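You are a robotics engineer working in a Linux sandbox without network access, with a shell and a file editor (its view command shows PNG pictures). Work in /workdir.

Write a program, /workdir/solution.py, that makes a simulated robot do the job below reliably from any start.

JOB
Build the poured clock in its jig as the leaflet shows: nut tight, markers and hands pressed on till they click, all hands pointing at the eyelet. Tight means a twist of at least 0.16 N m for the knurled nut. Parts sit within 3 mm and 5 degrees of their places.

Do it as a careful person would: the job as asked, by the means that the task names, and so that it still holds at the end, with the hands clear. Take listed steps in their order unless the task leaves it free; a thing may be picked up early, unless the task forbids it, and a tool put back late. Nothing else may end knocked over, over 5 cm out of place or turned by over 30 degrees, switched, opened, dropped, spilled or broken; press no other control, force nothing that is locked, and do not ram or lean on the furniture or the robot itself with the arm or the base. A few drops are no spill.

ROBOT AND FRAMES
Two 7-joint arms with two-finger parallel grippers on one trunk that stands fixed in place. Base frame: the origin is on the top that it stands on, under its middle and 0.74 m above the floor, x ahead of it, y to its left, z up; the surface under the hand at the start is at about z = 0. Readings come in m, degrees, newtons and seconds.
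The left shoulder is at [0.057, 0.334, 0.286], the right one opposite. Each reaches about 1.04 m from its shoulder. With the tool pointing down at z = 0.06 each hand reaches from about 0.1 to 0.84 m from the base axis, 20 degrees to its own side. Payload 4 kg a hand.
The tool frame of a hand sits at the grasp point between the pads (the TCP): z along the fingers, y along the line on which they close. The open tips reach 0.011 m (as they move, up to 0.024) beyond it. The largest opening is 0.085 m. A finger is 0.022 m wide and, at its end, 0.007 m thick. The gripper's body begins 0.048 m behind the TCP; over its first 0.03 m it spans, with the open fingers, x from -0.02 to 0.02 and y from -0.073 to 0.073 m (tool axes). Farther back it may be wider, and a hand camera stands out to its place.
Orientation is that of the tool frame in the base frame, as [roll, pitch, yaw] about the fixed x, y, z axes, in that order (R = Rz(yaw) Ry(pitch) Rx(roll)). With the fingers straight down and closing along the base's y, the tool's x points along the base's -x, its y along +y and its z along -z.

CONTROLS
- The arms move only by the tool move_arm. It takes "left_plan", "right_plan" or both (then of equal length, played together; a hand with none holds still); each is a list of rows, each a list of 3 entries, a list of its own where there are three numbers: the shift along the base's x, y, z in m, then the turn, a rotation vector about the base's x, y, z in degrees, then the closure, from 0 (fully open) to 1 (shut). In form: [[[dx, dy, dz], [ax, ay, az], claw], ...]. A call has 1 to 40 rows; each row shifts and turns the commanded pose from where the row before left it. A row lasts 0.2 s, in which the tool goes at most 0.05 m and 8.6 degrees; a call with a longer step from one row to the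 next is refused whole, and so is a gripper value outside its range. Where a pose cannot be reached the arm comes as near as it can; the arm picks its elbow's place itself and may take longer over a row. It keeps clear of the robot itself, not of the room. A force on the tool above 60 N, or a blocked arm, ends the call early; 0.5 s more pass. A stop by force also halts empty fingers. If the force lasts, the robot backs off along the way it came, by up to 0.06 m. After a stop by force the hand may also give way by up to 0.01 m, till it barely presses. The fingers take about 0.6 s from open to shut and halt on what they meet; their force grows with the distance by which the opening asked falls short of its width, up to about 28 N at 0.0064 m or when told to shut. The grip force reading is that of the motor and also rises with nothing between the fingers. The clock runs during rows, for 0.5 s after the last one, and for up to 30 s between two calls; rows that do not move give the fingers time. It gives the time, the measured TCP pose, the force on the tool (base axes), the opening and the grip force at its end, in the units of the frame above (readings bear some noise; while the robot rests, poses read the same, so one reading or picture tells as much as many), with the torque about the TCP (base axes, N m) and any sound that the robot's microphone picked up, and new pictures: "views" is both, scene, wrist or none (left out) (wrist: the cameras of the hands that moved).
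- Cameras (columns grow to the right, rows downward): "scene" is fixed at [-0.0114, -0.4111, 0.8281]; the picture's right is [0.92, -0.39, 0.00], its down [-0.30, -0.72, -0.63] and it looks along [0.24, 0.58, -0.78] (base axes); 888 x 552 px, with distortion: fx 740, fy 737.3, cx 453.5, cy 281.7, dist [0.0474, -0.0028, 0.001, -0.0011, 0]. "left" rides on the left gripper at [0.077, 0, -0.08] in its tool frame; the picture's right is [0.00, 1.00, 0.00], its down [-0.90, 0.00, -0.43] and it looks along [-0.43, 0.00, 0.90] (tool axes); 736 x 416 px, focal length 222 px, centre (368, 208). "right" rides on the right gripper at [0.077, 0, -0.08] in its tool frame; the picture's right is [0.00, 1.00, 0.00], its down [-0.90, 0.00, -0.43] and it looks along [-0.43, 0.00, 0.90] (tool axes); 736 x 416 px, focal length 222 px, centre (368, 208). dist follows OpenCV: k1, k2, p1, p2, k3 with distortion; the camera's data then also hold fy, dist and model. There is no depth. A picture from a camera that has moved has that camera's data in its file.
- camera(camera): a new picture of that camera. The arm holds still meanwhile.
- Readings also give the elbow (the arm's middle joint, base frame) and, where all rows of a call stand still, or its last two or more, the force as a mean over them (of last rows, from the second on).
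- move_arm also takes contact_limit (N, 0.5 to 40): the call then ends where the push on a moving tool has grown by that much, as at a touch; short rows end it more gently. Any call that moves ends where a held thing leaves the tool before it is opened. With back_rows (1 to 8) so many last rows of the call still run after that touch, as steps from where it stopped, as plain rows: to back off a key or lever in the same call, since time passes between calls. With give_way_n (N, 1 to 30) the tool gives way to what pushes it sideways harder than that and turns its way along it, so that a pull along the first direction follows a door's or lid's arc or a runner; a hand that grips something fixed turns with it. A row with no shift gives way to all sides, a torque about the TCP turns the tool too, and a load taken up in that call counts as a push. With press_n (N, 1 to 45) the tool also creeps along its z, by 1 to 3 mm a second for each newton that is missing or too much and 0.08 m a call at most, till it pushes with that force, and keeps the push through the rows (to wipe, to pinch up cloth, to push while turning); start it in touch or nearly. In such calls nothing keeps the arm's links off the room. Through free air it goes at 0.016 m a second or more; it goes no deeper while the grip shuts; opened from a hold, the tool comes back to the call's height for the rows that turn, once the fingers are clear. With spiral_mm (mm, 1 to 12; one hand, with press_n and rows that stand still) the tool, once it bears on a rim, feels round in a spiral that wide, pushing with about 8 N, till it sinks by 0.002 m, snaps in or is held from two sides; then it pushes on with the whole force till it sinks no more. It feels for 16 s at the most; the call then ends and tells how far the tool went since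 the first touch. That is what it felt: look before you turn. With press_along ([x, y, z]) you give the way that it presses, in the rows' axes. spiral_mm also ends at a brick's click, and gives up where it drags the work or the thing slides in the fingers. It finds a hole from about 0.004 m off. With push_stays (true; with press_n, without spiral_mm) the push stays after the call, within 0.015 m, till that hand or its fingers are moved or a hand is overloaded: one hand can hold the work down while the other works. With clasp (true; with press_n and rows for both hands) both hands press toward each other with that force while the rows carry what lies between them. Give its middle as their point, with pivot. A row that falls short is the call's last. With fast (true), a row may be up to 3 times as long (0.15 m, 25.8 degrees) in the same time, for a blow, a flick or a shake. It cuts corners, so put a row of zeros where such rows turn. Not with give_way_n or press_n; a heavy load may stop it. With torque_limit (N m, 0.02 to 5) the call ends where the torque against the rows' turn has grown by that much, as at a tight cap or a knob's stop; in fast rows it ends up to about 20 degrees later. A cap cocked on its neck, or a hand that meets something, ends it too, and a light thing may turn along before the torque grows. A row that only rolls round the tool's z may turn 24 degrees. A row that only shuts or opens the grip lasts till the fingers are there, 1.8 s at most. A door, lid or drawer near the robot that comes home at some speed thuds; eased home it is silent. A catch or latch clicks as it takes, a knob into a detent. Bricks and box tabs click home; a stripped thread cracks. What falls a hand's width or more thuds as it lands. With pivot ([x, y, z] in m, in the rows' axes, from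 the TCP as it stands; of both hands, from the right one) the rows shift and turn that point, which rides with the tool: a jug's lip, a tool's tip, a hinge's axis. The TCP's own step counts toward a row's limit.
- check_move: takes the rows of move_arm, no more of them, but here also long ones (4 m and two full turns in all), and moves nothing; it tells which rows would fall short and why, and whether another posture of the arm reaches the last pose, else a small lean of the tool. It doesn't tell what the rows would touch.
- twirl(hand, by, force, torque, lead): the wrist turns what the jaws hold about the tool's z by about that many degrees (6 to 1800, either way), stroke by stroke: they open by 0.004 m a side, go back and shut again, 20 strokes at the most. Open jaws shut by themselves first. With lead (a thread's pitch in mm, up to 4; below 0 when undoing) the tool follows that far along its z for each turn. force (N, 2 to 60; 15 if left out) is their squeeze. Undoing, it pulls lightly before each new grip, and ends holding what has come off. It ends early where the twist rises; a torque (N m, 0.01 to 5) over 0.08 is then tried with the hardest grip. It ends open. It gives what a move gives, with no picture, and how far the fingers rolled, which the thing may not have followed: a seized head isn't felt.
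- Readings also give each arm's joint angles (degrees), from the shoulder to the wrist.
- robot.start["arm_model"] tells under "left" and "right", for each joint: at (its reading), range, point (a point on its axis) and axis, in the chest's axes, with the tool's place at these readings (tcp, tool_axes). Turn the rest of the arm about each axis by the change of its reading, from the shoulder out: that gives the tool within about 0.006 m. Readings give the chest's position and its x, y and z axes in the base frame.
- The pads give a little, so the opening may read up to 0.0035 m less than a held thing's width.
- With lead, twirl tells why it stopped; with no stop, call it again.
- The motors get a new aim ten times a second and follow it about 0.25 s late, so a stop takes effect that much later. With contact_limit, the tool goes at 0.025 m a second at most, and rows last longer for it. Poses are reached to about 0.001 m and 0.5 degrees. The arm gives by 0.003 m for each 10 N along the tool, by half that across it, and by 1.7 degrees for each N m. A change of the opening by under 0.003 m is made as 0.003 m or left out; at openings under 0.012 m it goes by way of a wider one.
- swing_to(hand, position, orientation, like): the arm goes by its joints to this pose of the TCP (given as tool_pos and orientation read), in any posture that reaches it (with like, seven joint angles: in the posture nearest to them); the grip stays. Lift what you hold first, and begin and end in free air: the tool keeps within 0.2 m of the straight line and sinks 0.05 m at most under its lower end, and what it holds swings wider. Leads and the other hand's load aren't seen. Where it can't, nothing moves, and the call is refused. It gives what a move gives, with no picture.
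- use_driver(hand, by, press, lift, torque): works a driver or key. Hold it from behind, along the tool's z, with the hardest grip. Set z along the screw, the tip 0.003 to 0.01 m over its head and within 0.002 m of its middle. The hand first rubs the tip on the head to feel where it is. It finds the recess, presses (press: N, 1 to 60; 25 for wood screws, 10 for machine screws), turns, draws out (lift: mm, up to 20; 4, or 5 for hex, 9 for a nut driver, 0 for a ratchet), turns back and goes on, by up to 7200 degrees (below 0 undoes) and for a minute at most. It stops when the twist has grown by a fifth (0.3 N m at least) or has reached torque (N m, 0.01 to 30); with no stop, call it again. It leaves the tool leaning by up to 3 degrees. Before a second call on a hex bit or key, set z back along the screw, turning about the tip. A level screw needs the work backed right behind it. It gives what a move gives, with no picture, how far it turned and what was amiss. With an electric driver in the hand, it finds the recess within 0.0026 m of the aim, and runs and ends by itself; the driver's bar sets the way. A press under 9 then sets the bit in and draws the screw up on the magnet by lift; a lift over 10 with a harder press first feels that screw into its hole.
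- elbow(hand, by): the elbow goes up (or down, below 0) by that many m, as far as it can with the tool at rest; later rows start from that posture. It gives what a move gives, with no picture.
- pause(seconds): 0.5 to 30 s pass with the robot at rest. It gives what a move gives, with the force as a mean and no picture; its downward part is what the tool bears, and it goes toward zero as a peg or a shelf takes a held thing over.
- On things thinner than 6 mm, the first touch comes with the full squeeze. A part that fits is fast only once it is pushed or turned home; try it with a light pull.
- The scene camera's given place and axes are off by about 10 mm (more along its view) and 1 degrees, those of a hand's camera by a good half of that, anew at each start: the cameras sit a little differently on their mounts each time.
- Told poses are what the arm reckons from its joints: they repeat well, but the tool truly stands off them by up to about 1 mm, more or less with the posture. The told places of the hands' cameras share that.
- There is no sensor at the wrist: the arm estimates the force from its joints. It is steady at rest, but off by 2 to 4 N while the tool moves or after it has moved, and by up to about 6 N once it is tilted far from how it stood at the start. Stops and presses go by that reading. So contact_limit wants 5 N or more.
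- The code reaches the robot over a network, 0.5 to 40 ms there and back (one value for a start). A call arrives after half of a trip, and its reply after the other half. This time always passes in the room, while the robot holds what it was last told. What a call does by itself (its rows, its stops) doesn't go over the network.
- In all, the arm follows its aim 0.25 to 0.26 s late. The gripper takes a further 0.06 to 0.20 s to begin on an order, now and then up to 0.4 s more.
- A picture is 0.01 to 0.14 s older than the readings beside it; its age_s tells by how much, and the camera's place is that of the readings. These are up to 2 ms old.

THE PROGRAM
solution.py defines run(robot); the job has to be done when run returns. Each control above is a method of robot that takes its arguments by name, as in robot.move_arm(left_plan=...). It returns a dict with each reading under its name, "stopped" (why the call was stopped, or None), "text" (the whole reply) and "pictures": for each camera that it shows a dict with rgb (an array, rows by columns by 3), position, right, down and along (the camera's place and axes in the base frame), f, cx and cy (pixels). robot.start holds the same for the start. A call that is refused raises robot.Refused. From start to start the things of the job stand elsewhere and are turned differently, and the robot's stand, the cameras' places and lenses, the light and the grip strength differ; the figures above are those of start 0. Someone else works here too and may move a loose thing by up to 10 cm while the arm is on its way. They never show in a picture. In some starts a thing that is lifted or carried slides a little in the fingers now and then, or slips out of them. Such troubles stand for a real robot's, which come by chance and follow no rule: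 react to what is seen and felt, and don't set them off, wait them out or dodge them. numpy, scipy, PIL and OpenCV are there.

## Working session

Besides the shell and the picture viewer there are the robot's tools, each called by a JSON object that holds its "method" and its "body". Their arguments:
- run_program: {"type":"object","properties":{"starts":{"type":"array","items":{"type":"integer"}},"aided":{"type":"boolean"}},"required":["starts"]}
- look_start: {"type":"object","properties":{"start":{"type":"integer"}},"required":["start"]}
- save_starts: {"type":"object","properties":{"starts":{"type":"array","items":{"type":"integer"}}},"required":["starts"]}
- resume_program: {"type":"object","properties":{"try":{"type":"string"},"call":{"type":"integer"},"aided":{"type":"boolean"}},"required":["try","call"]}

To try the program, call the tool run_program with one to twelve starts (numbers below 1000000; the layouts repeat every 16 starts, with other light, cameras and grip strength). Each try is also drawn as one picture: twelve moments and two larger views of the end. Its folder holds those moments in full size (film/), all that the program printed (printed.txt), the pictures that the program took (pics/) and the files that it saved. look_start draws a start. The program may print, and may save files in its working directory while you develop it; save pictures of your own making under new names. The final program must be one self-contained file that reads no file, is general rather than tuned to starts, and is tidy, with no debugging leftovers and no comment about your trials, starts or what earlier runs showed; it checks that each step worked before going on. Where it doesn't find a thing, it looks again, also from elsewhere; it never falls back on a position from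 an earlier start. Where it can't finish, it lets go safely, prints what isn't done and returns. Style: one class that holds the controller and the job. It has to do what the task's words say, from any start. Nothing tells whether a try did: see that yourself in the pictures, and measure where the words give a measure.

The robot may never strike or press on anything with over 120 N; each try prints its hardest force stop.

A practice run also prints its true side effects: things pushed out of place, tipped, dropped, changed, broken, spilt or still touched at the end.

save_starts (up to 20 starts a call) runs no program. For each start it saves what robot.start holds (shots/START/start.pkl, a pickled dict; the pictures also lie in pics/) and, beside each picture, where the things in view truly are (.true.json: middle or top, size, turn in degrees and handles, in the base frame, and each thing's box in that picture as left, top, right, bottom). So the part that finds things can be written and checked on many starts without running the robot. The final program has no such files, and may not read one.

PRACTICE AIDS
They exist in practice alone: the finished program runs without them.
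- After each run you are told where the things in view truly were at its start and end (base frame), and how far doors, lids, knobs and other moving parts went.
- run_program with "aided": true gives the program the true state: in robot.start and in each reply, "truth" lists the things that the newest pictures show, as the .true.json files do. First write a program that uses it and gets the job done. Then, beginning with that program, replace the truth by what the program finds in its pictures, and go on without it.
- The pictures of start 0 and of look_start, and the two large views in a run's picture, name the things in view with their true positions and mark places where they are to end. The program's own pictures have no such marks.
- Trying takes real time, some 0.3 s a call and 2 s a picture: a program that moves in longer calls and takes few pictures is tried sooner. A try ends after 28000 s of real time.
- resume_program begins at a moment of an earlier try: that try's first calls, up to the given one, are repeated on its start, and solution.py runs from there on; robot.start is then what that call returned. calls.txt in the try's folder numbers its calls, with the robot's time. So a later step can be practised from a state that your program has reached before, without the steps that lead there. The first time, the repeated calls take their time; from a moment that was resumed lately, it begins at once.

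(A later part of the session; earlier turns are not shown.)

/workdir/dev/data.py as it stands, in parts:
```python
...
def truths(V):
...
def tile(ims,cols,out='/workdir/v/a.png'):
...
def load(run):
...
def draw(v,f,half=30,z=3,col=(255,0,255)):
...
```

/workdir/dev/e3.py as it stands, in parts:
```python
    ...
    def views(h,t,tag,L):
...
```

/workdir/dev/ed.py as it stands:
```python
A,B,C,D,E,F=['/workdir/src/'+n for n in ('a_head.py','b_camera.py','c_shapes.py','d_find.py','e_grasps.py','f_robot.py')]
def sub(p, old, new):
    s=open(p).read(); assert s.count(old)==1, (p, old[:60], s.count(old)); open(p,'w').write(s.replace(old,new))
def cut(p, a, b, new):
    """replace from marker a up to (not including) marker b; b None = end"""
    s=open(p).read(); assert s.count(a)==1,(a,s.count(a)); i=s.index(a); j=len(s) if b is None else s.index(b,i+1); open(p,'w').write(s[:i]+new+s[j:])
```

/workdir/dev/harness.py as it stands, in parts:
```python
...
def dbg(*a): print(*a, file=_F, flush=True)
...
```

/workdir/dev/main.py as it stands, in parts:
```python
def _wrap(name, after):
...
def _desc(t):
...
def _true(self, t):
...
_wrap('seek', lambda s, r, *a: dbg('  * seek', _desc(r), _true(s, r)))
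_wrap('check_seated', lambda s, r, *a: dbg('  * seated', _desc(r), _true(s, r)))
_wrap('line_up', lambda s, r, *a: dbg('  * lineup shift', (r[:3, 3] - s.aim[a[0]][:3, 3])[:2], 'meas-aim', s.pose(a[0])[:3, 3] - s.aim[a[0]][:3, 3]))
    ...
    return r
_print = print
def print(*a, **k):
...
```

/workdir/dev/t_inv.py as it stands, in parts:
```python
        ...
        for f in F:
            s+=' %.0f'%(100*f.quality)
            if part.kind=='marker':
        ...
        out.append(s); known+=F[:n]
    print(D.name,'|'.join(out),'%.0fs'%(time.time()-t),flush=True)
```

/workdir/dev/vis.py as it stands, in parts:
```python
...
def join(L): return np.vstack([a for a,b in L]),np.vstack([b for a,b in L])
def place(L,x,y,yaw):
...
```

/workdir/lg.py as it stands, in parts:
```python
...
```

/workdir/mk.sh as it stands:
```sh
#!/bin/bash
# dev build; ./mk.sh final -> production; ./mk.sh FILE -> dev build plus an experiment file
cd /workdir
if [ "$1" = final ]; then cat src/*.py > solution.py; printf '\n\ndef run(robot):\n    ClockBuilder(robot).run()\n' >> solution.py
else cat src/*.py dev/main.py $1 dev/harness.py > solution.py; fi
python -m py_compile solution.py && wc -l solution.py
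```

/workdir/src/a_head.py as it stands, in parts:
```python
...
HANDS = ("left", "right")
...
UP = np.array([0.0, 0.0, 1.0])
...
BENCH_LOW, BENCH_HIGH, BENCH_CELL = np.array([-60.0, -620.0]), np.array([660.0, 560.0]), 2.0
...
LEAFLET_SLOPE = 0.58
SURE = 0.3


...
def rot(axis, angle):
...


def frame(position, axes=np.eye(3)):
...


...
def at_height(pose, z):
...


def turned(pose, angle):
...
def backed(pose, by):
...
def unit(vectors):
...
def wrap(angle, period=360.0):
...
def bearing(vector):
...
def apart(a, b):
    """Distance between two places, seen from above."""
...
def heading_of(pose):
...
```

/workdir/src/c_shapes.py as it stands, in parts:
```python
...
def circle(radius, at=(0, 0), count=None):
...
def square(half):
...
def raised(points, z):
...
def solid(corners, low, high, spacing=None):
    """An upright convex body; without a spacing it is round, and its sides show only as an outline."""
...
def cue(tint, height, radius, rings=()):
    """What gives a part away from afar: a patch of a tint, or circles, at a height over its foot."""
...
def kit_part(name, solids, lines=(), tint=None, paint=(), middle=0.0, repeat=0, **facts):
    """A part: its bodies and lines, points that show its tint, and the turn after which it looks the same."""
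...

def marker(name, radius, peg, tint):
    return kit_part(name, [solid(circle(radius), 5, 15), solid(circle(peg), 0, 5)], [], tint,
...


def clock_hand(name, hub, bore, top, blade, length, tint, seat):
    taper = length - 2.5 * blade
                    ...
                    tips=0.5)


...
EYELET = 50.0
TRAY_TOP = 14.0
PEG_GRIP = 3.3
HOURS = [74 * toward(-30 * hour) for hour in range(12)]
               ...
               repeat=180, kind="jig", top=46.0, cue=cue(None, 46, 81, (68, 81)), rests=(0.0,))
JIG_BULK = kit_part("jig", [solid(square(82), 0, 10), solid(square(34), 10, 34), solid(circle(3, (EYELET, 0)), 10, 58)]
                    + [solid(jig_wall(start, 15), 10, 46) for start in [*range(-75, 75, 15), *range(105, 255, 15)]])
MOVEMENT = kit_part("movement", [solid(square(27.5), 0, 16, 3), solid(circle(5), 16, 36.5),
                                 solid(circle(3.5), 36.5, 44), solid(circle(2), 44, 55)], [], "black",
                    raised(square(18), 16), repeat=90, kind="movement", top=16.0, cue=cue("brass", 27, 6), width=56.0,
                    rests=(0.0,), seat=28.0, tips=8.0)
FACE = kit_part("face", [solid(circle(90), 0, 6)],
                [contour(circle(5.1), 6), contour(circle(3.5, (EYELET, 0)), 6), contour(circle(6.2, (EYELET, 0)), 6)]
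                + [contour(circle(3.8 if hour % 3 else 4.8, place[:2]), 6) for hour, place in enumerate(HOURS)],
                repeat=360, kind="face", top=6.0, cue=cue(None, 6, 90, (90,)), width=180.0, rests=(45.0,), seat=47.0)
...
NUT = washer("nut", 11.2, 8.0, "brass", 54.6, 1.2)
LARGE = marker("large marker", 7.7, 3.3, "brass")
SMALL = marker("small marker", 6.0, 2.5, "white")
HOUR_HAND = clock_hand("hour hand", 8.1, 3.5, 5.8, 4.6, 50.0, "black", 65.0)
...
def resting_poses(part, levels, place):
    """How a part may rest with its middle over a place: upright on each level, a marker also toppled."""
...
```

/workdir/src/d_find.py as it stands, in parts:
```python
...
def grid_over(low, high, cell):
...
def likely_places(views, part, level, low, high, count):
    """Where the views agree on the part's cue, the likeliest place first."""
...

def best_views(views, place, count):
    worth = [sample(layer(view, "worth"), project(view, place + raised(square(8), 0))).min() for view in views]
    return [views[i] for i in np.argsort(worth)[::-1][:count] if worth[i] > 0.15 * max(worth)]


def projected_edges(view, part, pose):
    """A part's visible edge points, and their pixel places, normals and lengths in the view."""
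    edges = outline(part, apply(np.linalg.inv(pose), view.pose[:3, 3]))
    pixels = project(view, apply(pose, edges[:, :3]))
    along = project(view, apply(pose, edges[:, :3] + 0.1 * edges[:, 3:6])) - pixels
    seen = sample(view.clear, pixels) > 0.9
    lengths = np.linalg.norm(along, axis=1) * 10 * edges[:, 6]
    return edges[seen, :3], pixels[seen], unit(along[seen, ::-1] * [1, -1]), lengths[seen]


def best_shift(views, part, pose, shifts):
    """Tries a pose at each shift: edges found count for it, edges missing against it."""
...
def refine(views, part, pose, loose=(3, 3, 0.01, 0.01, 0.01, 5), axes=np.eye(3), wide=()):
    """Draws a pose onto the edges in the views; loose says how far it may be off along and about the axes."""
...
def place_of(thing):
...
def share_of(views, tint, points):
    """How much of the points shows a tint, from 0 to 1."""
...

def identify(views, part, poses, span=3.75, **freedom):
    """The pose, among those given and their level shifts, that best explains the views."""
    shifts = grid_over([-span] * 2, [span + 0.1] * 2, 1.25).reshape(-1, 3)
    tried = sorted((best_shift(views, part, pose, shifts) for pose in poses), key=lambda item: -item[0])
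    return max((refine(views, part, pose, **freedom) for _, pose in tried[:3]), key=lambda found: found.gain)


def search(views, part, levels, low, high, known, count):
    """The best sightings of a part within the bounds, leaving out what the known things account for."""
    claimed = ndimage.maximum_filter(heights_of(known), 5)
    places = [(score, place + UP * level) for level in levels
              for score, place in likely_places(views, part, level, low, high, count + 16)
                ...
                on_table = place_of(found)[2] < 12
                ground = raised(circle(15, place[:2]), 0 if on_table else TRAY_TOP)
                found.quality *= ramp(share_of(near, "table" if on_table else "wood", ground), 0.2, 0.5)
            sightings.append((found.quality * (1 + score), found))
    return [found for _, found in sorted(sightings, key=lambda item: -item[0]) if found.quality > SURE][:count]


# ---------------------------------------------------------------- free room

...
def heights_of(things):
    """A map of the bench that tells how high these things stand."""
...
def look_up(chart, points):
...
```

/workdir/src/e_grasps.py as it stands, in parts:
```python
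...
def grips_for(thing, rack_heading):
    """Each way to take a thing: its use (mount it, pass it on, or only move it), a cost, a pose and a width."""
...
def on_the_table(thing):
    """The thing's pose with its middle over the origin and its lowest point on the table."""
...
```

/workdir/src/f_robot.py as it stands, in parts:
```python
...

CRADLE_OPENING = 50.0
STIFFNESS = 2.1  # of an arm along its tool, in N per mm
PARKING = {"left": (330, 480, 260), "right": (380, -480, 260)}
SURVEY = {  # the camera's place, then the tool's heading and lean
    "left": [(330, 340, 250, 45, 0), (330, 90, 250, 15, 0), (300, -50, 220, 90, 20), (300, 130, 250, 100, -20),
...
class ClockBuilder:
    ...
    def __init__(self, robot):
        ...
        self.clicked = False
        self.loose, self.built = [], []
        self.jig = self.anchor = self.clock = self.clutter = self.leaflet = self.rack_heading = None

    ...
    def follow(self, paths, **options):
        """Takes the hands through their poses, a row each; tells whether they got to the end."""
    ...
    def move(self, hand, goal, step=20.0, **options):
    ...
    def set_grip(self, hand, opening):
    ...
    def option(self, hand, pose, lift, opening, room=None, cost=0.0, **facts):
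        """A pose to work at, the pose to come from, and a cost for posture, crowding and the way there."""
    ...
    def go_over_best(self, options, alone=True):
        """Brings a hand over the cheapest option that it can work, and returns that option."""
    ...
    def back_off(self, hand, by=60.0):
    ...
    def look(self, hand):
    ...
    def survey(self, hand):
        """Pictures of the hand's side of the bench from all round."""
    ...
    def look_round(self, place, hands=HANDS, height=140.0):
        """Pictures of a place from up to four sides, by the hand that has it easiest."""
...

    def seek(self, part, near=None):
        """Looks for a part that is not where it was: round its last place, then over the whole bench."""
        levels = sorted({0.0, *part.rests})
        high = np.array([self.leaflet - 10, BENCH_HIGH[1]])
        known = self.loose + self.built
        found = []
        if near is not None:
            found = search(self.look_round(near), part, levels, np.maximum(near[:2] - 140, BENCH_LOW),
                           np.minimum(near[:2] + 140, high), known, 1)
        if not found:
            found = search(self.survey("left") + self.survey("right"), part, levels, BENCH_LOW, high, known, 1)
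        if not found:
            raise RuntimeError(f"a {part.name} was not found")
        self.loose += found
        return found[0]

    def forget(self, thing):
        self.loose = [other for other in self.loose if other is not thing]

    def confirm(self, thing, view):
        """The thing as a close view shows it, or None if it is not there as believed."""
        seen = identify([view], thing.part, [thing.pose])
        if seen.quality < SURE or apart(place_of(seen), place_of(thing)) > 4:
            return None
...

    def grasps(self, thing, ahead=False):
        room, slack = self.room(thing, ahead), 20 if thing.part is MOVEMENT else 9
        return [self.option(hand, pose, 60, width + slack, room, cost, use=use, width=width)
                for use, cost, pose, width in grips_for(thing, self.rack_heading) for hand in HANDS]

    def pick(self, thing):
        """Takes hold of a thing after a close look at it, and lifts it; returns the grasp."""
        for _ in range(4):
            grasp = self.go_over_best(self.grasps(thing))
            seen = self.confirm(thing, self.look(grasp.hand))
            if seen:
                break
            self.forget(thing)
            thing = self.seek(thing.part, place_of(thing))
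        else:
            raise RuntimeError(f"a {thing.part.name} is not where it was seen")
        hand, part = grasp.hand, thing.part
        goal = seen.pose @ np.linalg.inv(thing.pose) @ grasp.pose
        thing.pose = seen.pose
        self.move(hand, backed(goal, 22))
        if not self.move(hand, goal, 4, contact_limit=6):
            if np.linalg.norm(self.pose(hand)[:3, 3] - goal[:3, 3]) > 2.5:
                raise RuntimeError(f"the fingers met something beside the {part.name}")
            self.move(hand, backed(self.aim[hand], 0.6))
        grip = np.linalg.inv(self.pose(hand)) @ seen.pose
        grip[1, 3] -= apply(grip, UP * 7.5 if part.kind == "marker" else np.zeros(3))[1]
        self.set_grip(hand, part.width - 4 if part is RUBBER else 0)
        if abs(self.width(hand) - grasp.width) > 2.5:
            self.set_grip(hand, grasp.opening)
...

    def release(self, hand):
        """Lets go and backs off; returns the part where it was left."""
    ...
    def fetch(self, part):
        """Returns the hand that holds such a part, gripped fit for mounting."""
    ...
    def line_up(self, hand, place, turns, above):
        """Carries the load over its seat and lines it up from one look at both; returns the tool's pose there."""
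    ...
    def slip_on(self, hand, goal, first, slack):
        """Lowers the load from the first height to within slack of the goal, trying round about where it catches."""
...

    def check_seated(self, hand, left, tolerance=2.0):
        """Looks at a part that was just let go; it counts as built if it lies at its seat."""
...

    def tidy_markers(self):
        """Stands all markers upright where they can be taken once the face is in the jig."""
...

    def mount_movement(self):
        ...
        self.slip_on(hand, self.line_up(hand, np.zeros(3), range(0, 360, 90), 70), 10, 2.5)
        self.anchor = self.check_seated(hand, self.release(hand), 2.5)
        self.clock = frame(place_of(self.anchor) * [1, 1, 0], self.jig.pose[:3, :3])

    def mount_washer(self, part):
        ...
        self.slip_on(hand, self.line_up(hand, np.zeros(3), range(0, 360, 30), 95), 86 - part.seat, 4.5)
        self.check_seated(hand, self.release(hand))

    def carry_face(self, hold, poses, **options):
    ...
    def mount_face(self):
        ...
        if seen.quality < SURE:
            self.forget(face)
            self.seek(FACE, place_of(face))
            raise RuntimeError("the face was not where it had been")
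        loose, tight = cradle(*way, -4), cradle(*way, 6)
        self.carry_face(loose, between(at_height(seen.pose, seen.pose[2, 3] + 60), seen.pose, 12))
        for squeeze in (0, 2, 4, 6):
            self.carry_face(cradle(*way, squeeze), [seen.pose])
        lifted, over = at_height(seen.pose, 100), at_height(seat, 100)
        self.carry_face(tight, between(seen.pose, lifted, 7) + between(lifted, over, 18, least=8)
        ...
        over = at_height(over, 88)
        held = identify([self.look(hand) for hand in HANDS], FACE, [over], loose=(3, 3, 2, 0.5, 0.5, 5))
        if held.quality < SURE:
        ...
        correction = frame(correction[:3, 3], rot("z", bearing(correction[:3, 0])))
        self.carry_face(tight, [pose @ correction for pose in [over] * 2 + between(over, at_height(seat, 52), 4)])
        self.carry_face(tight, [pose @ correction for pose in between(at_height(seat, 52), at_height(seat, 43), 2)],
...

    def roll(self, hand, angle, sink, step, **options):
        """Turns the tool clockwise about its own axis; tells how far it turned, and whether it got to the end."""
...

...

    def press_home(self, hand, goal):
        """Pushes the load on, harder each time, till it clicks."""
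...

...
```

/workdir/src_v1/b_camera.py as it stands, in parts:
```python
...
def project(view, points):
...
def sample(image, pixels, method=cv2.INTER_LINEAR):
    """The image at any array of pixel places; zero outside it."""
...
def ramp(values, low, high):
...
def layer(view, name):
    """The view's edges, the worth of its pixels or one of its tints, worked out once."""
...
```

View /workdir/v/a.png

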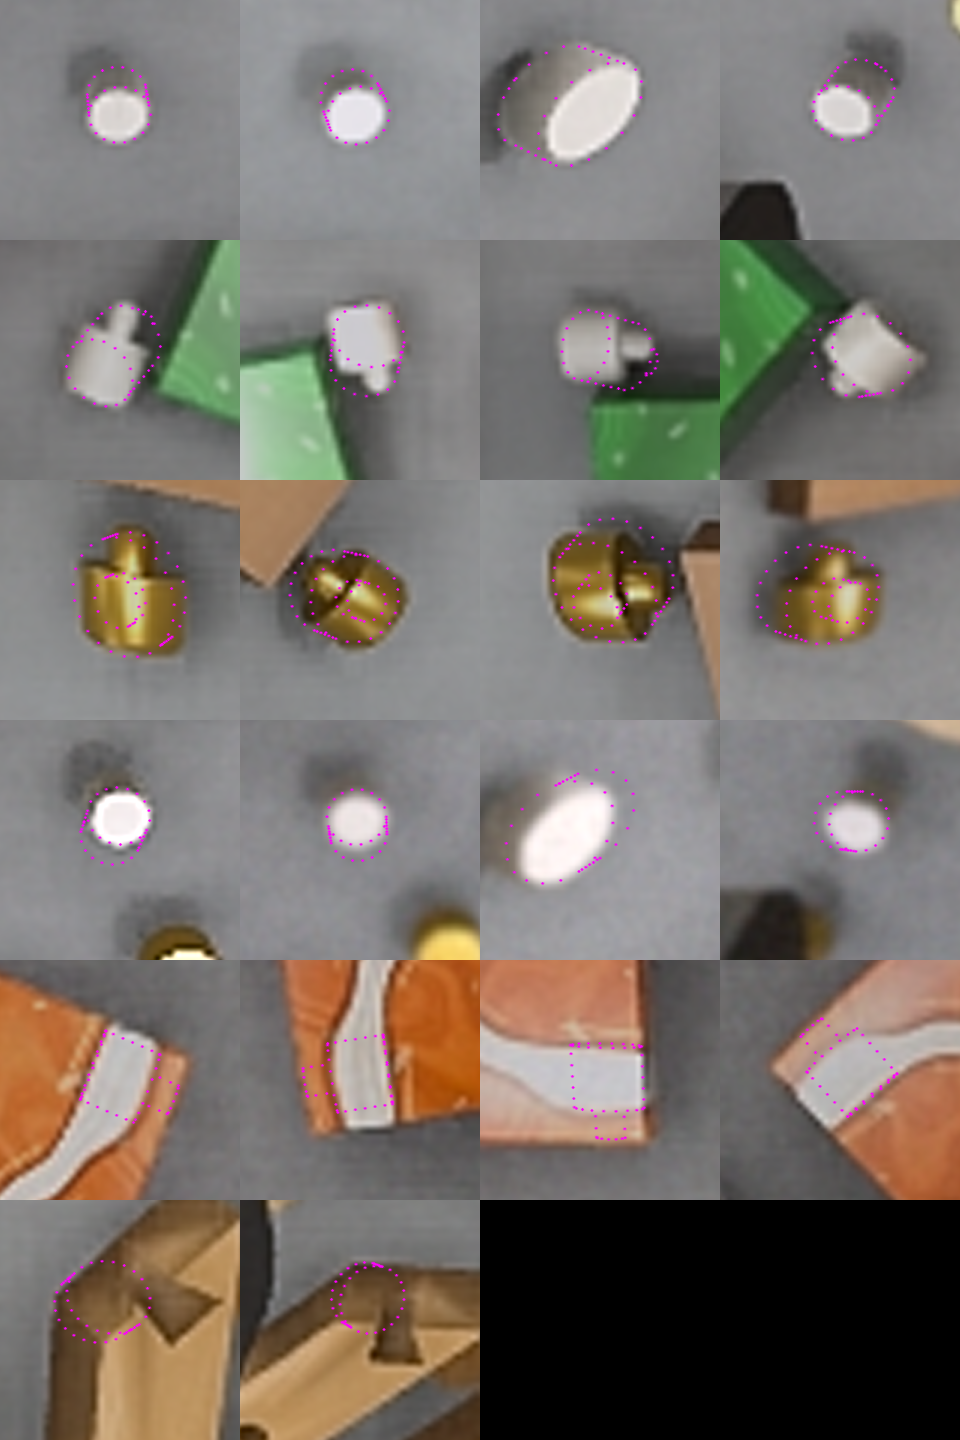

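```bash
cd /workdir && python - <<'E'
import sys; sys.path.insert(0,'dev')
from ed import *
cut(D,"def identify","def search",'''def identify(views, part, poses, span=3.75, **freedom):
    """The pose, among those given and their level shifts, that best explains the views."""
    shifts = grid_over([-span] * 2, [span + 0.1] * 2, 1.25).reshape(-1, 3)
    stances = {}
    for pose in poses:
        stances.setdefault(tuple(pose[2, 2:].round(1)), []).append(best_shift(views, part, pose, shifts))
    likely = [pose for tried in stances.values() for _, pose in sorted(tried, key=lambda item: -item[0])[:3]]
    return max((refine(views, part, pose, **freedom) for pose in likely), key=lambda found: found.gain)


''')
s=open('dev/t_inv.py').read()
s=s.replace("s+=' %.0f'%(100*f.quality)","s+=' %.0f'%(100*f.quality) if part.kind!='marker' else ' %.0f/g%.0f/%.0f'%(100*f.quality,f.gain,100*share_of(f.views,'table' if place_of(f)[2]<12 else 'wood',raised(circle(15,place_of(f)[:2]),0 if place_of(f)[2]<12 else 14)))").replace("'|'.join(out)","'|'.join(out[-2:])")
open('dev/t_inv.py','w').write(s)
E
(python dev/t_inv.py runs/024_start? runs/022_start7 runs/019_start12[03] > /tmp/a.txt &  python dev/t_inv.py runs/019_start11[4589] runs/019_start117 runs/019_start12[167] > /tmp/b.txt; wait); cat /tmp/a.txt /tmp/b.txt
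```

```text
rt0  68/g25/86 66/g26/80 60/g22/100 62/g25/96| 65/g20/100 60/g20/100 56/g17/100 58/g16/98 53/g14/94 53/g15/90 50/g11/100 49/g11/44X(312,-250) 42/g14/90 24s
rt1  58/g24/84 60/g22/80 56/g21/100 53/g21/93 32/g-2/54X(500,-521)| 71/g24/71 65/g25/91 55/g12/96 53/g14/100 46/g9/100 42/g7/98 38/g12/90 34/g-1/52X(227,-368) 26s
rt2  66/g27/78 76/g32/83 68/g25/100 71/g38/91 47/g12/50X(460,-487) 37/g8/39X(505,-481)| 72/g37/100 67/g21/97 65/g22/100 63/g19/100 62/g21/100 61/g17/99 60/g18/100 44/g20/92 46/g16/42X(312,-355) 40/g12/49X(226,-319) 29s
rt3  66/g24/80 67/g29/100 63/g27/86 51/g27/100 31/g5/50X(509,-531)| 63/g21/100 59/g18/81 59/g18/92 59/g19/95 57/g17/100 57/g17/98 45/g9/94 37/g11/40X(312,-406) 35/g7/90 40/g4/64X(223,-367) 28s
rt4  72/g32/100 72/g31/81 69/g26/85 70/g28/100 36/g7/47X(472,-425)| 67/g23/100 70/g24/100 68/g22/100 71/g35/70 61/g19/100 54/g13/87 50/g17/92 51/g11/41X(312,-302) 43/g19/87 31s
rt7  74/g36/78 72/g28/100 67/g28/100 67/g34/82 56/g14/50X(456,-485) 33/g5/45X(508,-479)| 72/g25/100 71/g25/75 68/g21/100 62/g20/71 62/g17/99 60/g19/100 51/g20/95 41/g14/40X(312,-353) 31/g11/50X(481,-316) 26s
120  68/g24/80 66/g25/81 66/g38/90 60/g24/81 40/g8/51X(457,-490) 39/g9/45X(471,-475)| 70/g24/100 65/g21/100 62/g19/100 62/g19/97 56/g16/99 54/g15/73 48/g15/89 40/g11/39X(312,-354) 35/g15/87 24s
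123  63/g23/80 69/g26/62 66/g24/84 64/g24/100| 80/g27/100 77/g27/100 60/g16/100 60/g17/95 52/g12/96 55/g13/60 51/g15/93 50/g14/95 37/g1/62X(224,-368) 32/g7/42X(312,-407) 21s
114  54/g16/79 61/g20/83 59/g17/100 59/g22/90| 79/g29/100 77/g28/97 70/g24/100 65/g19/99 62/g19/100 56/g13/100 50/g13/99 47/g10/94 37/g4/46X(311,-356) 24s
115  61/g22/80 62/g25/100 64/g25/86 59/g22/100 34/g4/36X(505,-532) 33/g-1/53X(500,-521)| 68/g24/100 67/g23/92 63/g23/90 56/g15/81 56/g15/99 54/g13/93 52/g12/100 43/g16/91 30/g0/52X(228,-368) 19s
118  70/g26/79 65/g24/100 59/g21/83 57/g21/81| 71/g23/99 66/g21/100 61/g17/95 57/g20/99 57/g16/77 53/g16/96 51/g20/95 41/g3/59X(418,537) 22s
119  74/g37/80 70/g35/81 71/g32/100 68/g25/100 34/g4/45X(504,-479) 32/g12/48X(472,-470)| 70/g25/100 66/g21/71 66/g21/75 65/g20/100 65/g20/99 58/g15/99 53/g19/98 36/g14/44X(311,-356) 29s
117  67/g25/100 59/g21/92 65/g28/100 60/g22/100 47/g12/49X(475,-519) 33/g2/36X(505,-531)| 70/g27/98 63/g20/100 60/g18/98 55/g13/100 55/g13/62 51/g11/100 51/g11/84 50/g12/87WRONG(0[127. -64.   8.]) 31/g4/55X(226,-369) 27s
121  70/g28/100 67/g37/62 70/g28/86 58/g21/81 31/g2/46X(505,-479)| 74/g24/80 72/g25/100 67/g21/100 66/g21/98 62/g18/99 60/g26/100 51/g20/93 50/g23/96 46/g11/46X(312,-356) 31/g8/51X(482,-317) 27s
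126  66/g24/100 66/g24/100 58/g20/90 66/g28/82| 70/g23/100 63/g19/100 63/g27/86 63/g20/67 57/g15/100 55/g14/100 55/g14/93 44/g14/93 23s
127  72/g31/71 73/g33/81 62/g20/65 63/g23/81 57/g19/51X(406,-441) 54/g16/50X(421,-424)| 71/g35/78 66/g20/91 65/g21/100 65/g24/100 60/g19/99 59/g15/89 52/g11/94 39/g22/86 36/g16/43X(430,-271) 31/g16/40X(371,-309) 23s
```

```bash
cd /workdir && python - <<'E'
import sys; sys.path.insert(0,'dev')
from ed import *
sub(D,'''                ground = raised(circle(15, place[:2]), 0 if on_table else TRAY_TOP)
                found.quality *= ramp(share_of(near, "table" if on_table else "wood", ground), 0.2, 0.5)
''','''                ground = raised(circle(part.width / 2 + 9, place[:2]), 0 if on_table else TRAY_TOP)
                found.quality *= np.interp(share_of(near, "table" if on_table else "wood", ground), (0.2, 0.75), (0, 1))
''')
E
cat > dev/t1.py <<'E'
import sys;sys.path.insert(0,'dev')
from data import *
import re
ims=[]
for run in ('024_start1','019_start118','019_start119','019_start117'):
    run='/workdir/runs/'+run; D=load(run)
    m=re.search(r'step 1 .* after call (\d+)',open(run+'/dbg.txt').read())
    S=[v for v in D.all if v.n<=int(m.group(1))] if m else D.survey
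    C=likely_places(S,SMALL,0,BENCH_LOW,(533,560),60)
    for u in truths(S):
        if 'small' in u['name']:
            i=min(range(len(C)),key=lambda i:apart(C[i][1],u['c'])); d=apart(C[i][1],u['c'])
            if i>9 or d>4 or apart(u['c'],(127,-64))<5:
                p=u['c']*[1,1,0]; near=best_views(S,p+15*UP,4); f=identify(near,SMALL,resting_poses(SMALL,[0,9],p)); f.place=place_of(f)
                print(run[-8:],u['c'],u['tilt'],'rank',i,'score %.2f d%.1f'%(C[i][0],d),'q%.2f'%f.quality,f.pose[:3,2],[round(float(c[0]),2) for c in C[:14]])
                if len(ims)<24 and u['c'][2]<12: ims+=[draw(v,f,25,4) for v in near]+[np.zeros((200,200,3)) for _ in range(4-len(near))]
tile(ims,8)
E
python dev/t1.py
```

```text
4_start1 [ 318. -269.   16.] 0 rank 19 score 0.39 d3.4 q0.58 [0. 0. 1.] [0.93, 0.92, 0.91, 0.91, 0.9, 0.9, 0.74, 0.73, 0.64, 0.63, 0.62, 0.61, 0.55, 0.52]
4_start1 [ 242. -269.   16.] 0 rank 27 score 0.31 d5.7 q0.46 [0. 0. 1.] [0.93, 0.92, 0.91, 0.91, 0.9, 0.9, 0.74, 0.73, 0.64, 0.63, 0.62, 0.61, 0.55, 0.52]
4_start1 [  92. -186.    8.] 0 rank 4 score 0.90 d4.0 q0.20 [-0. -0.  1.] [0.93, 0.92, 0.91, 0.91, 0.9, 0.9, 0.74, 0.73, 0.64, 0.63, 0.62, 0.61, 0.55, 0.52]
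start118 [ 318. -457.   16.] 0 rank 5 score 0.72 d4.3 q0.71 [-0. -0.  1.] [0.87, 0.83, 0.82, 0.82, 0.77, 0.72, 0.68, 0.68, 0.66, 0.66, 0.64, 0.63, 0.62, 0.62]
start118 [ 242. -419.   16.] 0 rank 7 score 0.68 d5.8 q0.57 [-0.  0.  1.] [0.87, 0.83, 0.82, 0.82, 0.77, 0.72, 0.68, 0.68, 0.66, 0.66, 0.64, 0.63, 0.62, 0.62]
start118 [ 280. -457.   16.] 0 rank 10 score 0.64 d4.7 q0.52 [-0. -0.  1.] [0.87, 0.83, 0.82, 0.82, 0.77, 0.72, 0.68, 0.68, 0.66, 0.66, 0.64, 0.63, 0.62, 0.62]
start119 [ 318. -219.   16.] 0 rank 37 score 0.31 d5.7 q0.65 [-0. -0.  1.] [0.89, 0.86, 0.83, 0.78, 0.73, 0.68, 0.58, 0.54, 0.53, 0.52, 0.5, 0.49, 0.49, 0.49]
start119 [ 242. -181.   16.] 0 rank 20 score 0.40 d7.8 q0.58 [-0.  0.  1.] [0.89, 0.86, 0.83, 0.78, 0.73, 0.68, 0.58, 0.54, 0.53, 0.52, 0.5, 0.49, 0.49, 0.49]
start119 [ 318. -257.   16.] 0 rank 15 score 0.48 d4.7 q0.70 [-0. -0.  1.] [0.89, 0.86, 0.83, 0.78, 0.73, 0.68, 0.58, 0.54, 0.53, 0.52, 0.5, 0.49, 0.49, 0.49]
start119 [ 242. -219.   16.] 0 rank 24 score 0.35 d8.7 q0.68 [-0.  0.  1.] [0.89, 0.86, 0.83, 0.78, 0.73, 0.68, 0.58, 0.54, 0.53, 0.52, 0.5, 0.49, 0.49, 0.49]
start119 [ 104. -174.    8.] 0 rank 3 score 0.78 d4.0 q0.29 [ 0. -0.  1.] [0.89, 0.86, 0.83, 0.78, 0.73, 0.68, 0.58, 0.54, 0.53, 0.52, 0.5, 0.49, 0.49, 0.49]
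start117 [ 318. -269.   16.] 0 rank 15 score 0.49 d1.5 q0.63 [-0.  0.  1.] [0.92, 0.91, 0.91, 0.89, 0.88, 0.74, 0.72, 0.63, 0.61, 0.59, 0.55, 0.55, 0.53, 0.51]
start117 [127. -64.   8.] 0 rank 3 score 0.89 d1.4 q0.50 [0.94 0.33 0.  ] [0.92, 0.91, 0.91, 0.89, 0.88, 0.74, 0.72, 0.63, 0.61, 0.59, 0.55, 0.55, 0.53, 0.51]
start117 [ 242. -269.   16.] 0 rank 18 score 0.45 d3.8 q0.51 [0. 0. 1.] [0.92, 0.91, 0.91, 0.89, 0.88, 0.74, 0.72, 0.63, 0.61, 0.59, 0.55, 0.55, 0.53, 0.51]
```

View /workdir/v/a.png

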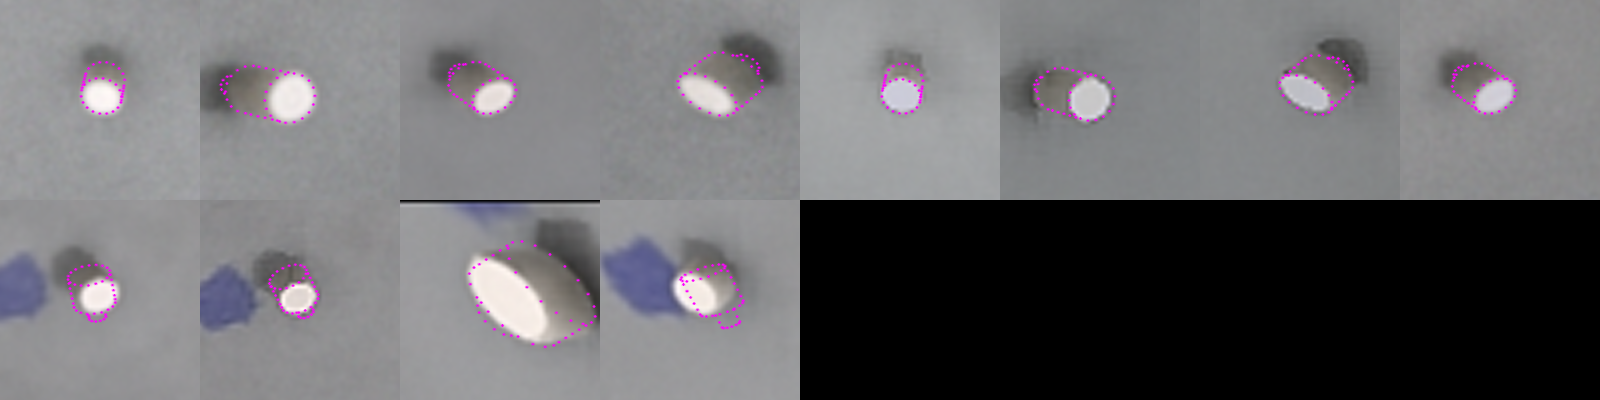

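```bash
cd /workdir && python - <<'E'
import sys; sys.path.insert(0,'dev')
from ed import *
cut(C,"def marker(","def clock_hand",'''def marker(name, radius, peg, tint, paint):
    return kit_part(name, [solid(circle(radius), 5, 15), solid(circle(peg), 0, 5)], [], tint, paint, 10.0,
                    kind="marker", top=15.0, cue=cue(tint, 11, radius), width=2 * radius, peg=2 * peg,
                    rests=(0.0, TRAY_TOP - 5), seat=48.0, tips=7.5)


''')
sub(C,'7.7, 3.3, "brass")','7.7, 3.3, "brass", raised(circle(6, count=8), 7))')
sub(C,'6.0, 2.5, "white")','6.0, 2.5, "white", np.outer((6, 10, 14), UP))')
cut(D,"def best_views","def projected_edges",'''def best_views(views, place, count):
    """The views that show a place best, from sides that differ."""
    worth = np.array([sample(layer(view, "worth"), project(view, place + raised(square(8), 0))).min() for view in views])
    sides = unit(np.array([view.pose[:3, 3] for view in views]) - place)
    worth[worth < 0.15 * worth.max()] = 0
    chosen = []
    while len(chosen) < count and worth.any():
        chosen.append(views[worth.argmax()])
        worth *= np.minimum(1, np.linalg.norm(sides - sides[worth.argmax()], axis=1) / 0.8)
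    return chosen


''')
s=open('dev/t_inv.py').read()
s=s.replace("if part.kind!='marker' else ' %.0f/g","if 1 else ' %.0f/g").replace("'|'.join(out[-2:])","'|'.join(out)")
open('dev/t_inv.py','w').write(s)
E
cat > inv.sh <<'E'
(python dev/t_inv.py runs/024_start? runs/022_start7 runs/019_start12[03] > /tmp/a.txt &  python dev/t_inv.py runs/019_start11[4589] runs/019_start117 runs/019_start12[167] > /tmp/b.txt; wait); cat /tmp/a.txt /tmp/b.txt
E
bash inv.sh
```

```text
rt0  70| 54| 62| 64| 73| 73| 82| 77| 66 59 55 60| 61 61 59 58 56 57 56 53 24s
rt1  57| 53| 47| 53| 58| 56| 79| 71| 60 57 57 58| 58 54 52 50 50 45 44 41 29s
rt2  71| 62| 66| 69| 81| 70| 67| 60| 69 74 69 67| 67 69 66 64 65 64 58 55 30s
rt3  50| 59| 63| 69| 79| 62| 70| 76| 63 65 61 62| 66 60 59 56 53 53 52 51 32X(481,-368) 30s
rt4  67| 70| 68| 66| 77| 69| 71| 56| 72 73 69 67| 70 66 68 64 62 60 58 50 28s
rt7  65| 48| 66| 64| 83| 68| 78| 73| 67 64 62 58 31X(456,-485)| 67 59 60 58 61 58 57 52 26s
120  62| 56| 63| 65| 72| 65| 72| 76| 69 65 66 62| 72 64 62 62 59 59 55 46WRONG(104[ 243. -305.    7.]) 26s
123  59| 49| 67| 68| 71| 67| 67| 73| 67 58 61 55| 73 65 61 59 56 59 57 51 27s
114  46| 53| 47| 68| 71| 44| 60| 49| 54 61 59 56| 68 70 58 57 55 55 52 52 20s
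115  58| 64| 60| 63| 76| 58| 70| 69| 61 57 62 58| 65 63 63 61 56 58 56 51 24s
118  51| 38| 68| 61| 65| 54| 68| 66| 67 65 60 57| 71 66 64 59 59 58 58 56 24s
119  55| 42| 72| 73| 85| 70| 73| 63| 72 71 64 68| 70 68 65 64 62 63 63 49 26s
117  60| 65| 59| 63| 75| 69| 76| 70| 63 59 57 58| 68 57 56 56 52 50 45 44 27s
121  60| 47| 69| 79| 84| 71| 75| 78| 69 74 58 49| 70 67 69 69 65 60 59 53 30s
126  64| 73| 63| 71| 79| 66| 73| 73| 66 63 60 61| 71 65 62 60 60 56 55 53 25s
127  53| 46| 74| 67| 85| 54| 66| 76| 70 63 56 56 35X(406,-441) 32X(421,-424)| 71 67 63 64 58 56 54 52 25s
```

```bash
cd /workdir && ./lg.py 024_0 170 192 -q | cut -c1-170; echo ...;  ./lg.py 024_0 256 277 -q | cut -c1-190
```

```text
#171 t243 l [316.5 98.7 120.1] [180 0 -23] w22.6 F[ 0.4 -0.8 0.9] q[ 40 21 -2 121 1 38 -20] 
 * over left [315.6 99. 79.3] h-203 lean0 cost0.0
#172 cam l
 * held nut d [-0.5 0. 0. ] dyaw 0.0 q0.60 at [314. 100.1 99. ] 
 * lineup shift [-0.1 -0.1] meas-aim [0. 0.3 0. ]
#173 t244 l [317. 98.1 111.2] [180 0 -23] w22.6 F[ 0.1 -1. 0.5] q[ 40 22 -2 121 1 36 -20] 
#174 t247 l [316.3 98.9 85.6] [180 0 -23] w22.6 F[-0.2 -0.9 2. ] q[ 40 26 -2 123 2 31 -20] {cl: 6.0} ['STOP12l F was asked; the commanded pose now l']
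 * short 5.9 () False
#175 t250 l [315.1 98.9 85.8] [ 180 0 -164] w22.6 F[-5. 0.8 6.2] q[ -4 52 -74 122 61 60 60] {'torque_limit': 0.2} 
#176 t251 l [315.2 98.9 85.9] [ 180 0 -164] w31.8 F[ 0.8 -1.6 2.7] q[ -4 52 -74 122 61 60 60] 
#177 t252 l [316.3 97.5 80.5] [-180 0 -163] w31.4 F[ 1.3 -2.7 3. ] q[ -4 52 -73 122 62 59 59] 
#178 t255 l [317.1 97.3 80.7] [180 0 17] w31.8 F[ 1.4 -0.2 0.8] q[ 79 34 52 125 -43 41 -14] 
#179 t256 l [316.6 98.6 80.9] [-180 0 17] w22.6 F[0.5 1.6 1.4] q[ 79 34 52 125 -43 41 -14] 
#180 t258 l [315.6 98.6 80.2] [ 180 0 -118] w22.6 F[-2.5 -1.3 1.5] q[ 10 35 -44 122 40 38 36] {'torque_limit': 0.2} 
#181 t260 l [315.7 98.6 79.9] [ 180 0 -118] w31.4 F[ 1.6 -2.6 1.8] q[ 10 35 -44 122 39 38 37] 
#182 t260 l [316.5 97.9 80.4] [-180 0 -118] w31.4 F[ 1.4 -2.5 1.5] q[ 10 34 -44 122 40 38 36] 
#183 t263 l [316.2 97.7 80.3] [-180 0 33] w31.4 F[ 1.3 -1.4 2. ] q[ 65 29 31 124 -26 34 -48] 
#184 t264 l [315.4 98.9 80. ] [-180 0 33] w22.6 F[-0.2 1. 2.7] q[ 65 29 31 124 -26 34 -48] 
#185 t266 l [316.2 99.5 79.9] [ 180 0 -135] w22.6 F[-1.7 3.3 3.3] q[ 0 45 -64 122 56 50 37] {'torque_limit': 0.2} 
#186 t268 l [316.2 99.4 79.9] [ 180 0 -135] w31.4 F[ 0.3 -1. 1.3] q[ 0 45 -64 122 56 50 37] 
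#187 t269 l [316.8 98.3 80.1] [ 180 0 -135] w31.4 F[ 0.7 -1.1 1.4] q[ 0 45 -64 122 56 50 37] 
#188 t271 l [317. 97.4 79.7] [180 0 15] w31.4 F[ 1.5 -0.7 1.3] q[ 75 32 45 125 -38 38 -18] 
#189 t272 l [316.5 99.4 80.5] [-180 0 15] w22.6 F[0.9 1.9 2.3] q[ 75 32 45 125 -38 38 -18] 
#190 t275 l [315.7 98.5 80.2] [ 180 0 -124] w22.6 F[-2.5 1.4 2.3] q[ 6 38 -52 122 47 42 35] {'torque_limit': 0.2} 
#191 t277 l [315.8 98.4 80.3] [ 180 0 -124] w31.4 F[ 1.9 -2.5 0.9] q[ 5 38 -52 122 46 42 35] 
#192 t277 l [316.9 97.1 80.4] [ 180 0 -123] w31.4 F[ 2.2 -2.2 1.2] q[ 6 38 -52 122 46 42 35] 
...
#256 t381 l [316.5 98.2 80.7] [-180 0 119] w32.6 F[ 1.2 -1.3 1. ] q[ 91 51 80 125 -61 62 -96] 
#257 t381 l [316.8 96.8 80.6] [-180 0 119] w32.6 F[ 0.9 -1.1 1.4] q[ 91 51 80 125 -61 62 -97] 
#258 t382 l [316.7 97.2 81. ] [-180 1 149] w32.6 F[ 1. -1.5 1.5] q[ 93 66 95 126 -68 80 -118] 
#259 t383 l [317.3 98.5 81.1] [-180 1 149] w23.3 F[2.2 1. 3.2] q[ 93 66 95 126 -68 80 -118] 
#260 t384 l [316.8 97.3 80. ] [-180 0 126] w22.9 F[ 0.4 -1.4 0.4] q[ 92 55 84 125 -64 66 -101] {'torque_limit': 0.2} ['STOP2l the torque grew by the amount asked; the commanded pose is now t
#261 t385 l [316.8 97.3 80. ] [-180 0 127] w31.8 F[ 0. -1. 0.] q[ 92 55 84 125 -64 67 -101] 
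#262 t386 l [316.4 98.8 81.3] [-180 0 127] w31.8 F[ 0.8 -1.1 0.5] q[ 92 55 84 126 -63 67 -101] 
#263 t387 l [317.2 98.5 80.5] [-180 0 156] w31.8 F[ 1.7 -1.2 1.8] q[ 93 71 99 126 -70 86 -123] 
#264 t388 l [317.4 98.7 80.6] [-180 0 156] w22.9 F[ 2.5 -0.8 1.7] q[ 93 71 99 126 -70 86 -123] 
#265 t389 l [316.3 99.4 79.8] [-180 0 150] w23.3 F[-0.4 -0.9 2.3] q[ 93 67 95 126 -69 81 -118] {'torque_limit': 0.2} ['STOP2l the torque grew by the amount asked; the commanded pose is now t
#266 t390 l [317. 99. 80.1] [-180 0 150] w32.6 F[ 0.7 -1.4 1.8] q[ 93 67 95 126 -69 81 -118] 
#267 t390 l [316.5 97.8 81.1] [-180 0 150] w32.6 F[ 1. -0.8 1.5] q[ 93 67 96 125 -68 81 -118] 
#268 t391 l [316.5 97.9 81. ] [-180 0 150] w32.6 F[ 1. -0.8 1.5] q[ 93 67 96 126 -68 81 -118] 
#269 t392 l [316.7 98.9 81. ] [-180 0 150] w23.3 F[1.7 1.5 2.1] q[ 93 67 96 125 -68 81 -118] 
#270 t394 l [315.7 99.4 79.5] [-180 0 94] w22.9 F[1.3 1.1 1.4] q[ 85 41 64 125 -52 49 -81] {'torque_limit': 0.2} ['STOP4l the torque grew by the amount asked; the commanded pose is now the m
#271 t395 l [315.1 98.1 79.5] [-179 0 94] w31.8 F[ 2.5 -0.7 0.5] q[ 86 41 65 125 -52 49 -81] 
#272 t396 l [315.8 96.8 81. ] [-179 0 94] w31.8 F[ 2.4 -1.3 0.5] q[ 86 41 65 124 -51 49 -82] 
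#273 t397 l [316.8 97.5 80.7] [-180 0 154] w31.8 F[ 0.7 -1.6 2.1] q[ 93 68 97 125 -69 83 -122] 
#274 t398 l [317.1 98.6 80.8] [-180 0 154] w22.9 F[2.5 1.1 2.8] q[ 93 68 97 125 -69 83 -122] 
#275 t399 l [317.1 98.5 80.5] [-180 0 147] w23.3 F[-0.3 -0.8 2.3] q[ 93 65 94 125 -68 79 -116] {'torque_limit': 0.2} ['STOP2l the torque grew by the amount asked; the commanded pose is now t
#276 t400 l [317.2 98.5 80.3] [-179 0 147] w32.6 F[-0.1 -2. 2. ] q[ 93 65 93 125 -68 79 -116] 
#277 t402 l [317.3 99.1 141.5] [-179 0 147] w32.6 F[ 1. -2.8 2. ] q[ 95 59 101 121 -59 83 -120] 
==== step 7 marker 12 after call 277 t=402
```

```bash
cd /workdir
python - <<'E'
import sys; sys.path.insert(0,'dev')
from ed import *
cut(D,"def search","# ---------------------------------------------------------------- free room",'''def search(views, part, levels, low, high, known, count, **freedom):
    """The best sightings of a part within the bounds, on the bench or on top of the known things."""
    floors = heights_of(known)
    claimed = ndimage.maximum_filter(floors, 5)

    def may_rest(level, place):
        if look_up(floors, place) > 0:
            return abs(look_up(floors, place) - level) < 1
        return look_up(claimed, place) < level + 1 and (level in part.rests or level <= TRAY_TOP)

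    places = [(score, place, level) for level in levels
              for score, place in likely_places(views, part, level, low, high, count + 30) if may_rest(level, place)]
    sightings, tried = [], []
    for score, place, level in sorted(places, key=lambda item: -item[0]):
        near = best_views(views, place + UP * (level + part.top), 4 if part.kind == "marker" else 3)
        if near and len(tried) < count + 3 * len(levels) and all(apart(place, other) > 10 for other in tried):
            tried.append(place)
            alike = [other for other in levels if abs(other - level) < 20 and may_rest(other, place)]
            found = identify(near, part, resting_poses(part, alike, place), **freedom)
            if part.kind == "marker" and not look_up(floors, place):
                on_table = place_of(found)[2] < 12
                ground = raised(circle(part.width / 2 + 9, place[:2]), 0 if on_table else TRAY_TOP)
                found.quality *= ramp(share_of(near, "table" if on_table else "wood", ground), 0.2, 0.75)
            sightings.append((found.quality * (1 + score), found))
    return [found for _, found in sorted(sightings, key=lambda item: -item[0]) if found.quality > SURE][:count]


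''')
cut(F,"    def seek(","    def forget",'''    def seek(self, part, near=None):
        """Looks for a part that is not where it was: round its last place, then over the whole bench."""
        known = self.loose + self.built
        levels = {0.0, *part.rests}
        if part.width < 30:
            levels |= {JIG_BASE, TRAY_TOP, *(thing.pose[2, 3] + FACE.top for thing in known if thing.part is FACE)}
        high = np.array([self.leaflet - 10, BENCH_HIGH[1]])

        def close_look(place):
            found = search(self.look_round(place), part, sorted(levels), np.maximum(place[:2] - 130, BENCH_LOW),
                           np.minimum(place[:2] + 130, high), known, 1)
            return [thing for thing in found if thing.quality > CERTAIN]

        found = [] if near is None else close_look(near)
        if not found:
            hints = search(self.survey("left") + self.survey("right"), part, sorted(levels), BENCH_LOW, high, known, 3)
            found = next(filter(None, (close_look(place_of(hint)) for hint in hints)), hints[:1])
        if not found:
            raise RuntimeError(f"a {part.name} was not found")
        self.loose += found
        return found[0]

''')
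sub(A,"SURE = 0.3\n","SURE, CERTAIN = 0.3, 0.4\n")
sub(C,"TRAY_TOP = 14.0\n","JIG_BASE = 10.0\nTRAY_TOP = 14.0\n")
sub(C,"solid(square(82), 0, 10)","solid(square(82), 0, JIG_BASE)")
cut(F,"    def grasps(","        self.move(hand, backed(goal, 22))",'''    def grasps(self, thing, ahead=False):
        """Every way for either hand to take a thing; ways that went wrong before cost more."""
        room, slack = self.room(thing, ahead), 20 if thing.part is MOVEMENT else 9

        def bad_luck(pose):
            return sum(3 for failed in self.failed
                       if apart(failed[:3, 3], pose[:3, 3]) < 20 and abs(failed[:3, 1] @ pose[:3, 1]) > 0.9)

        return [self.option(hand, pose, 60, width + slack, room, cost + bad_luck(pose), use=use, width=width)
                for use, cost, pose, width in grips_for(thing, self.rack_heading) for hand in HANDS]

    def pick(self, thing):
        """Takes hold of a thing after a close look at it, and lifts it; returns the grasp."""
        doubted = None
        for _ in range(4):
            grasp = self.go_over_best(self.grasps(thing))
            seen = self.confirm(thing, self.look(grasp.hand))
            if seen or doubted and apart(place_of(doubted), place_of(thing)) < 4:
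                break
            self.forget(thing)
            doubted, thing = thing, self.seek(thing.part, place_of(thing))
        else:
            raise RuntimeError(f"a {thing.part.name} is not where it was seen")
        hand, part, seen = grasp.hand, thing.part, seen or thing
        goal = seen.pose @ np.linalg.inv(thing.pose) @ grasp.pose
        thing.pose = seen.pose
        self.failed.append(goal)
''')
sub(F,'''        self.forget(thing)
        self.load[hand] = SimpleNamespace(part=part, grip=grip, width=self.width(hand), rest=on_the_table(thing))
''','''        self.failed.pop()
        self.forget(thing)
        self.load[hand] = SimpleNamespace(part=part, grip=grip, width=self.width(hand), rest=on_the_table(thing))
''')
sub(F,"self.loose, self.built = [], []","self.loose, self.built, self.failed = [], [], []")
cut(F,"    def check_seated","    def tidy_markers",'''    def check_seated(self, hand, left):
        """Looks at a part that was just let go; it counts as built if it lies at its seat."""
        seen = identify([self.look(hand)], left.part, [at_height(left.pose, left.part.seat)], 2.5)
        if seen.quality < SURE or apart(place_of(seen), self.clock[:3, 3]) > 4:
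            self.loose.append(left)
            raise RuntimeError(f"the {left.part.name} does not sit right")
        self.built.append(seen)

''')
sub(F,'''        self.anchor = self.check_seated(hand, self.release(hand), 2.5)
        self.clock = frame(place_of(self.anchor) * [1, 1, 0], self.jig.pose[:3, :3])
''','''        self.check_seated(hand, self.release(hand))
''')
cut(F,"        held = identify([self.look(hand) for hand in HANDS], FACE, [over]","        self.carry_face(tight, [pose @ correction for pose in [over]",'''        self.forget(face)
        if apart(*(self.pose(hand)[:3, 3] for hand in HANDS)) < apart(*(hold[:3, 3] for hold in tight.values())) + 5:
            self.seek(FACE, seat[:3, 3])
            raise RuntimeError("the face left the hands")
        held = refine([self.look(hand) for hand in HANDS], FACE, over, (3, 3, 2, 1.5, 1.5, 5), wide=(8, 5))
        correction = np.linalg.inv(held.pose if held.quality > SURE else over) @ over
        correction = frame(correction[:3, 3], rot("z", bearing(correction[:3, 0])))
''')
cut(F,"    def roll(","    def press_home",'''    def roll(self, hand, angle, step, **options):
        """Turns the tool about its own axis, clockwise if above 0; tells how far it turned and if it got to the end."""
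        start, count = self.aim[hand], int(np.ceil(max(1, abs(angle) / step)))
        done = self.follow({hand: [turned(start, -angle * n / count) for n in range(1, count + 1)]}, **options)
        return wrap(heading_of(start) - heading_of(self.pose(hand)) - angle / 2) + angle / 2, done

    def mount_nut(self):
        """Sets the nut on the thread and screws it down, stroke by stroke, till two strokes in a row meet the torque."""
        hand = self.fetch(NUT)
        goal = self.slip_on(hand, self.line_up(hand, np.zeros(3), range(0, 360, 30), 95), 86 - NUT.seat, 8)
        width, self.load[hand] = self.load[hand].width, None
        easiest = bearing(self.arms[hand].shoulder - goal[:3, 3])
        self.move(hand, backed(self.aim[hand], -1))
        total, stops = 0.0, 0
        for _ in range(40):
            stroke = max(45, wrap(heading_of(self.aim[hand]) - easiest) + STROKE / 2)
            went, free = self.roll(hand, stroke, 24 if total < 4.5 * 360 else 12, torque_limit=NUT_TORQUE)
            total += went
            stops = stops + 1 if not free and total > 4 * 360 else 0
            self.set_grip(hand, width + 9)
            if stops == 2:
                self.back_off(hand)
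                self.built.append(SimpleNamespace(part=NUT, pose=at_height(self.clock, NUT.seat)))
                return
            self.move(hand, frame(goal[:3, 3] + 0.7 * UP, self.aim[hand][:3, :3]))
            self.roll(hand, 30 * round((wrap(heading_of(self.aim[hand]) - easiest) - STROKE / 2) / 30), 24)
            self.set_grip(hand, 0)
            if abs(self.width(hand) - width) > 2.5:
                raise RuntimeError("the nut left the fingers")
        raise RuntimeError("the nut does not get tight")

''')
sub(F,"CRADLE_OPENING = 50.0\n","CRADLE_OPENING = 50.0\nSTROKE = 150.0\nNUT_TORQUE = 0.2  # N m\n")
s=open('dev/main.py').read()
s=s.replace("_wrap('check_seated', lambda s, r, *a: dbg('  * seated', _desc(r), _true(s, r)))","_wrap('check_seated', lambda s, r, *a: dbg('  * seated', _desc(s.built[-1]), _true(s, s.built[-1])))")
s=s.replace("_print = print","""_refine = refine
def refine(views, part, pose, *a, **k):
    r = _refine(views, part, pose, *a, **k)
    if k.get('wide'): dbg('  * wide', _desc(r), 'moved', r.pose[:3, 3] - pose[:3, 3])
    return r
_print = print""")
open('dev/main.py','w').write(s)
E
./mk.sh
```

```text
1498 solution.py
```

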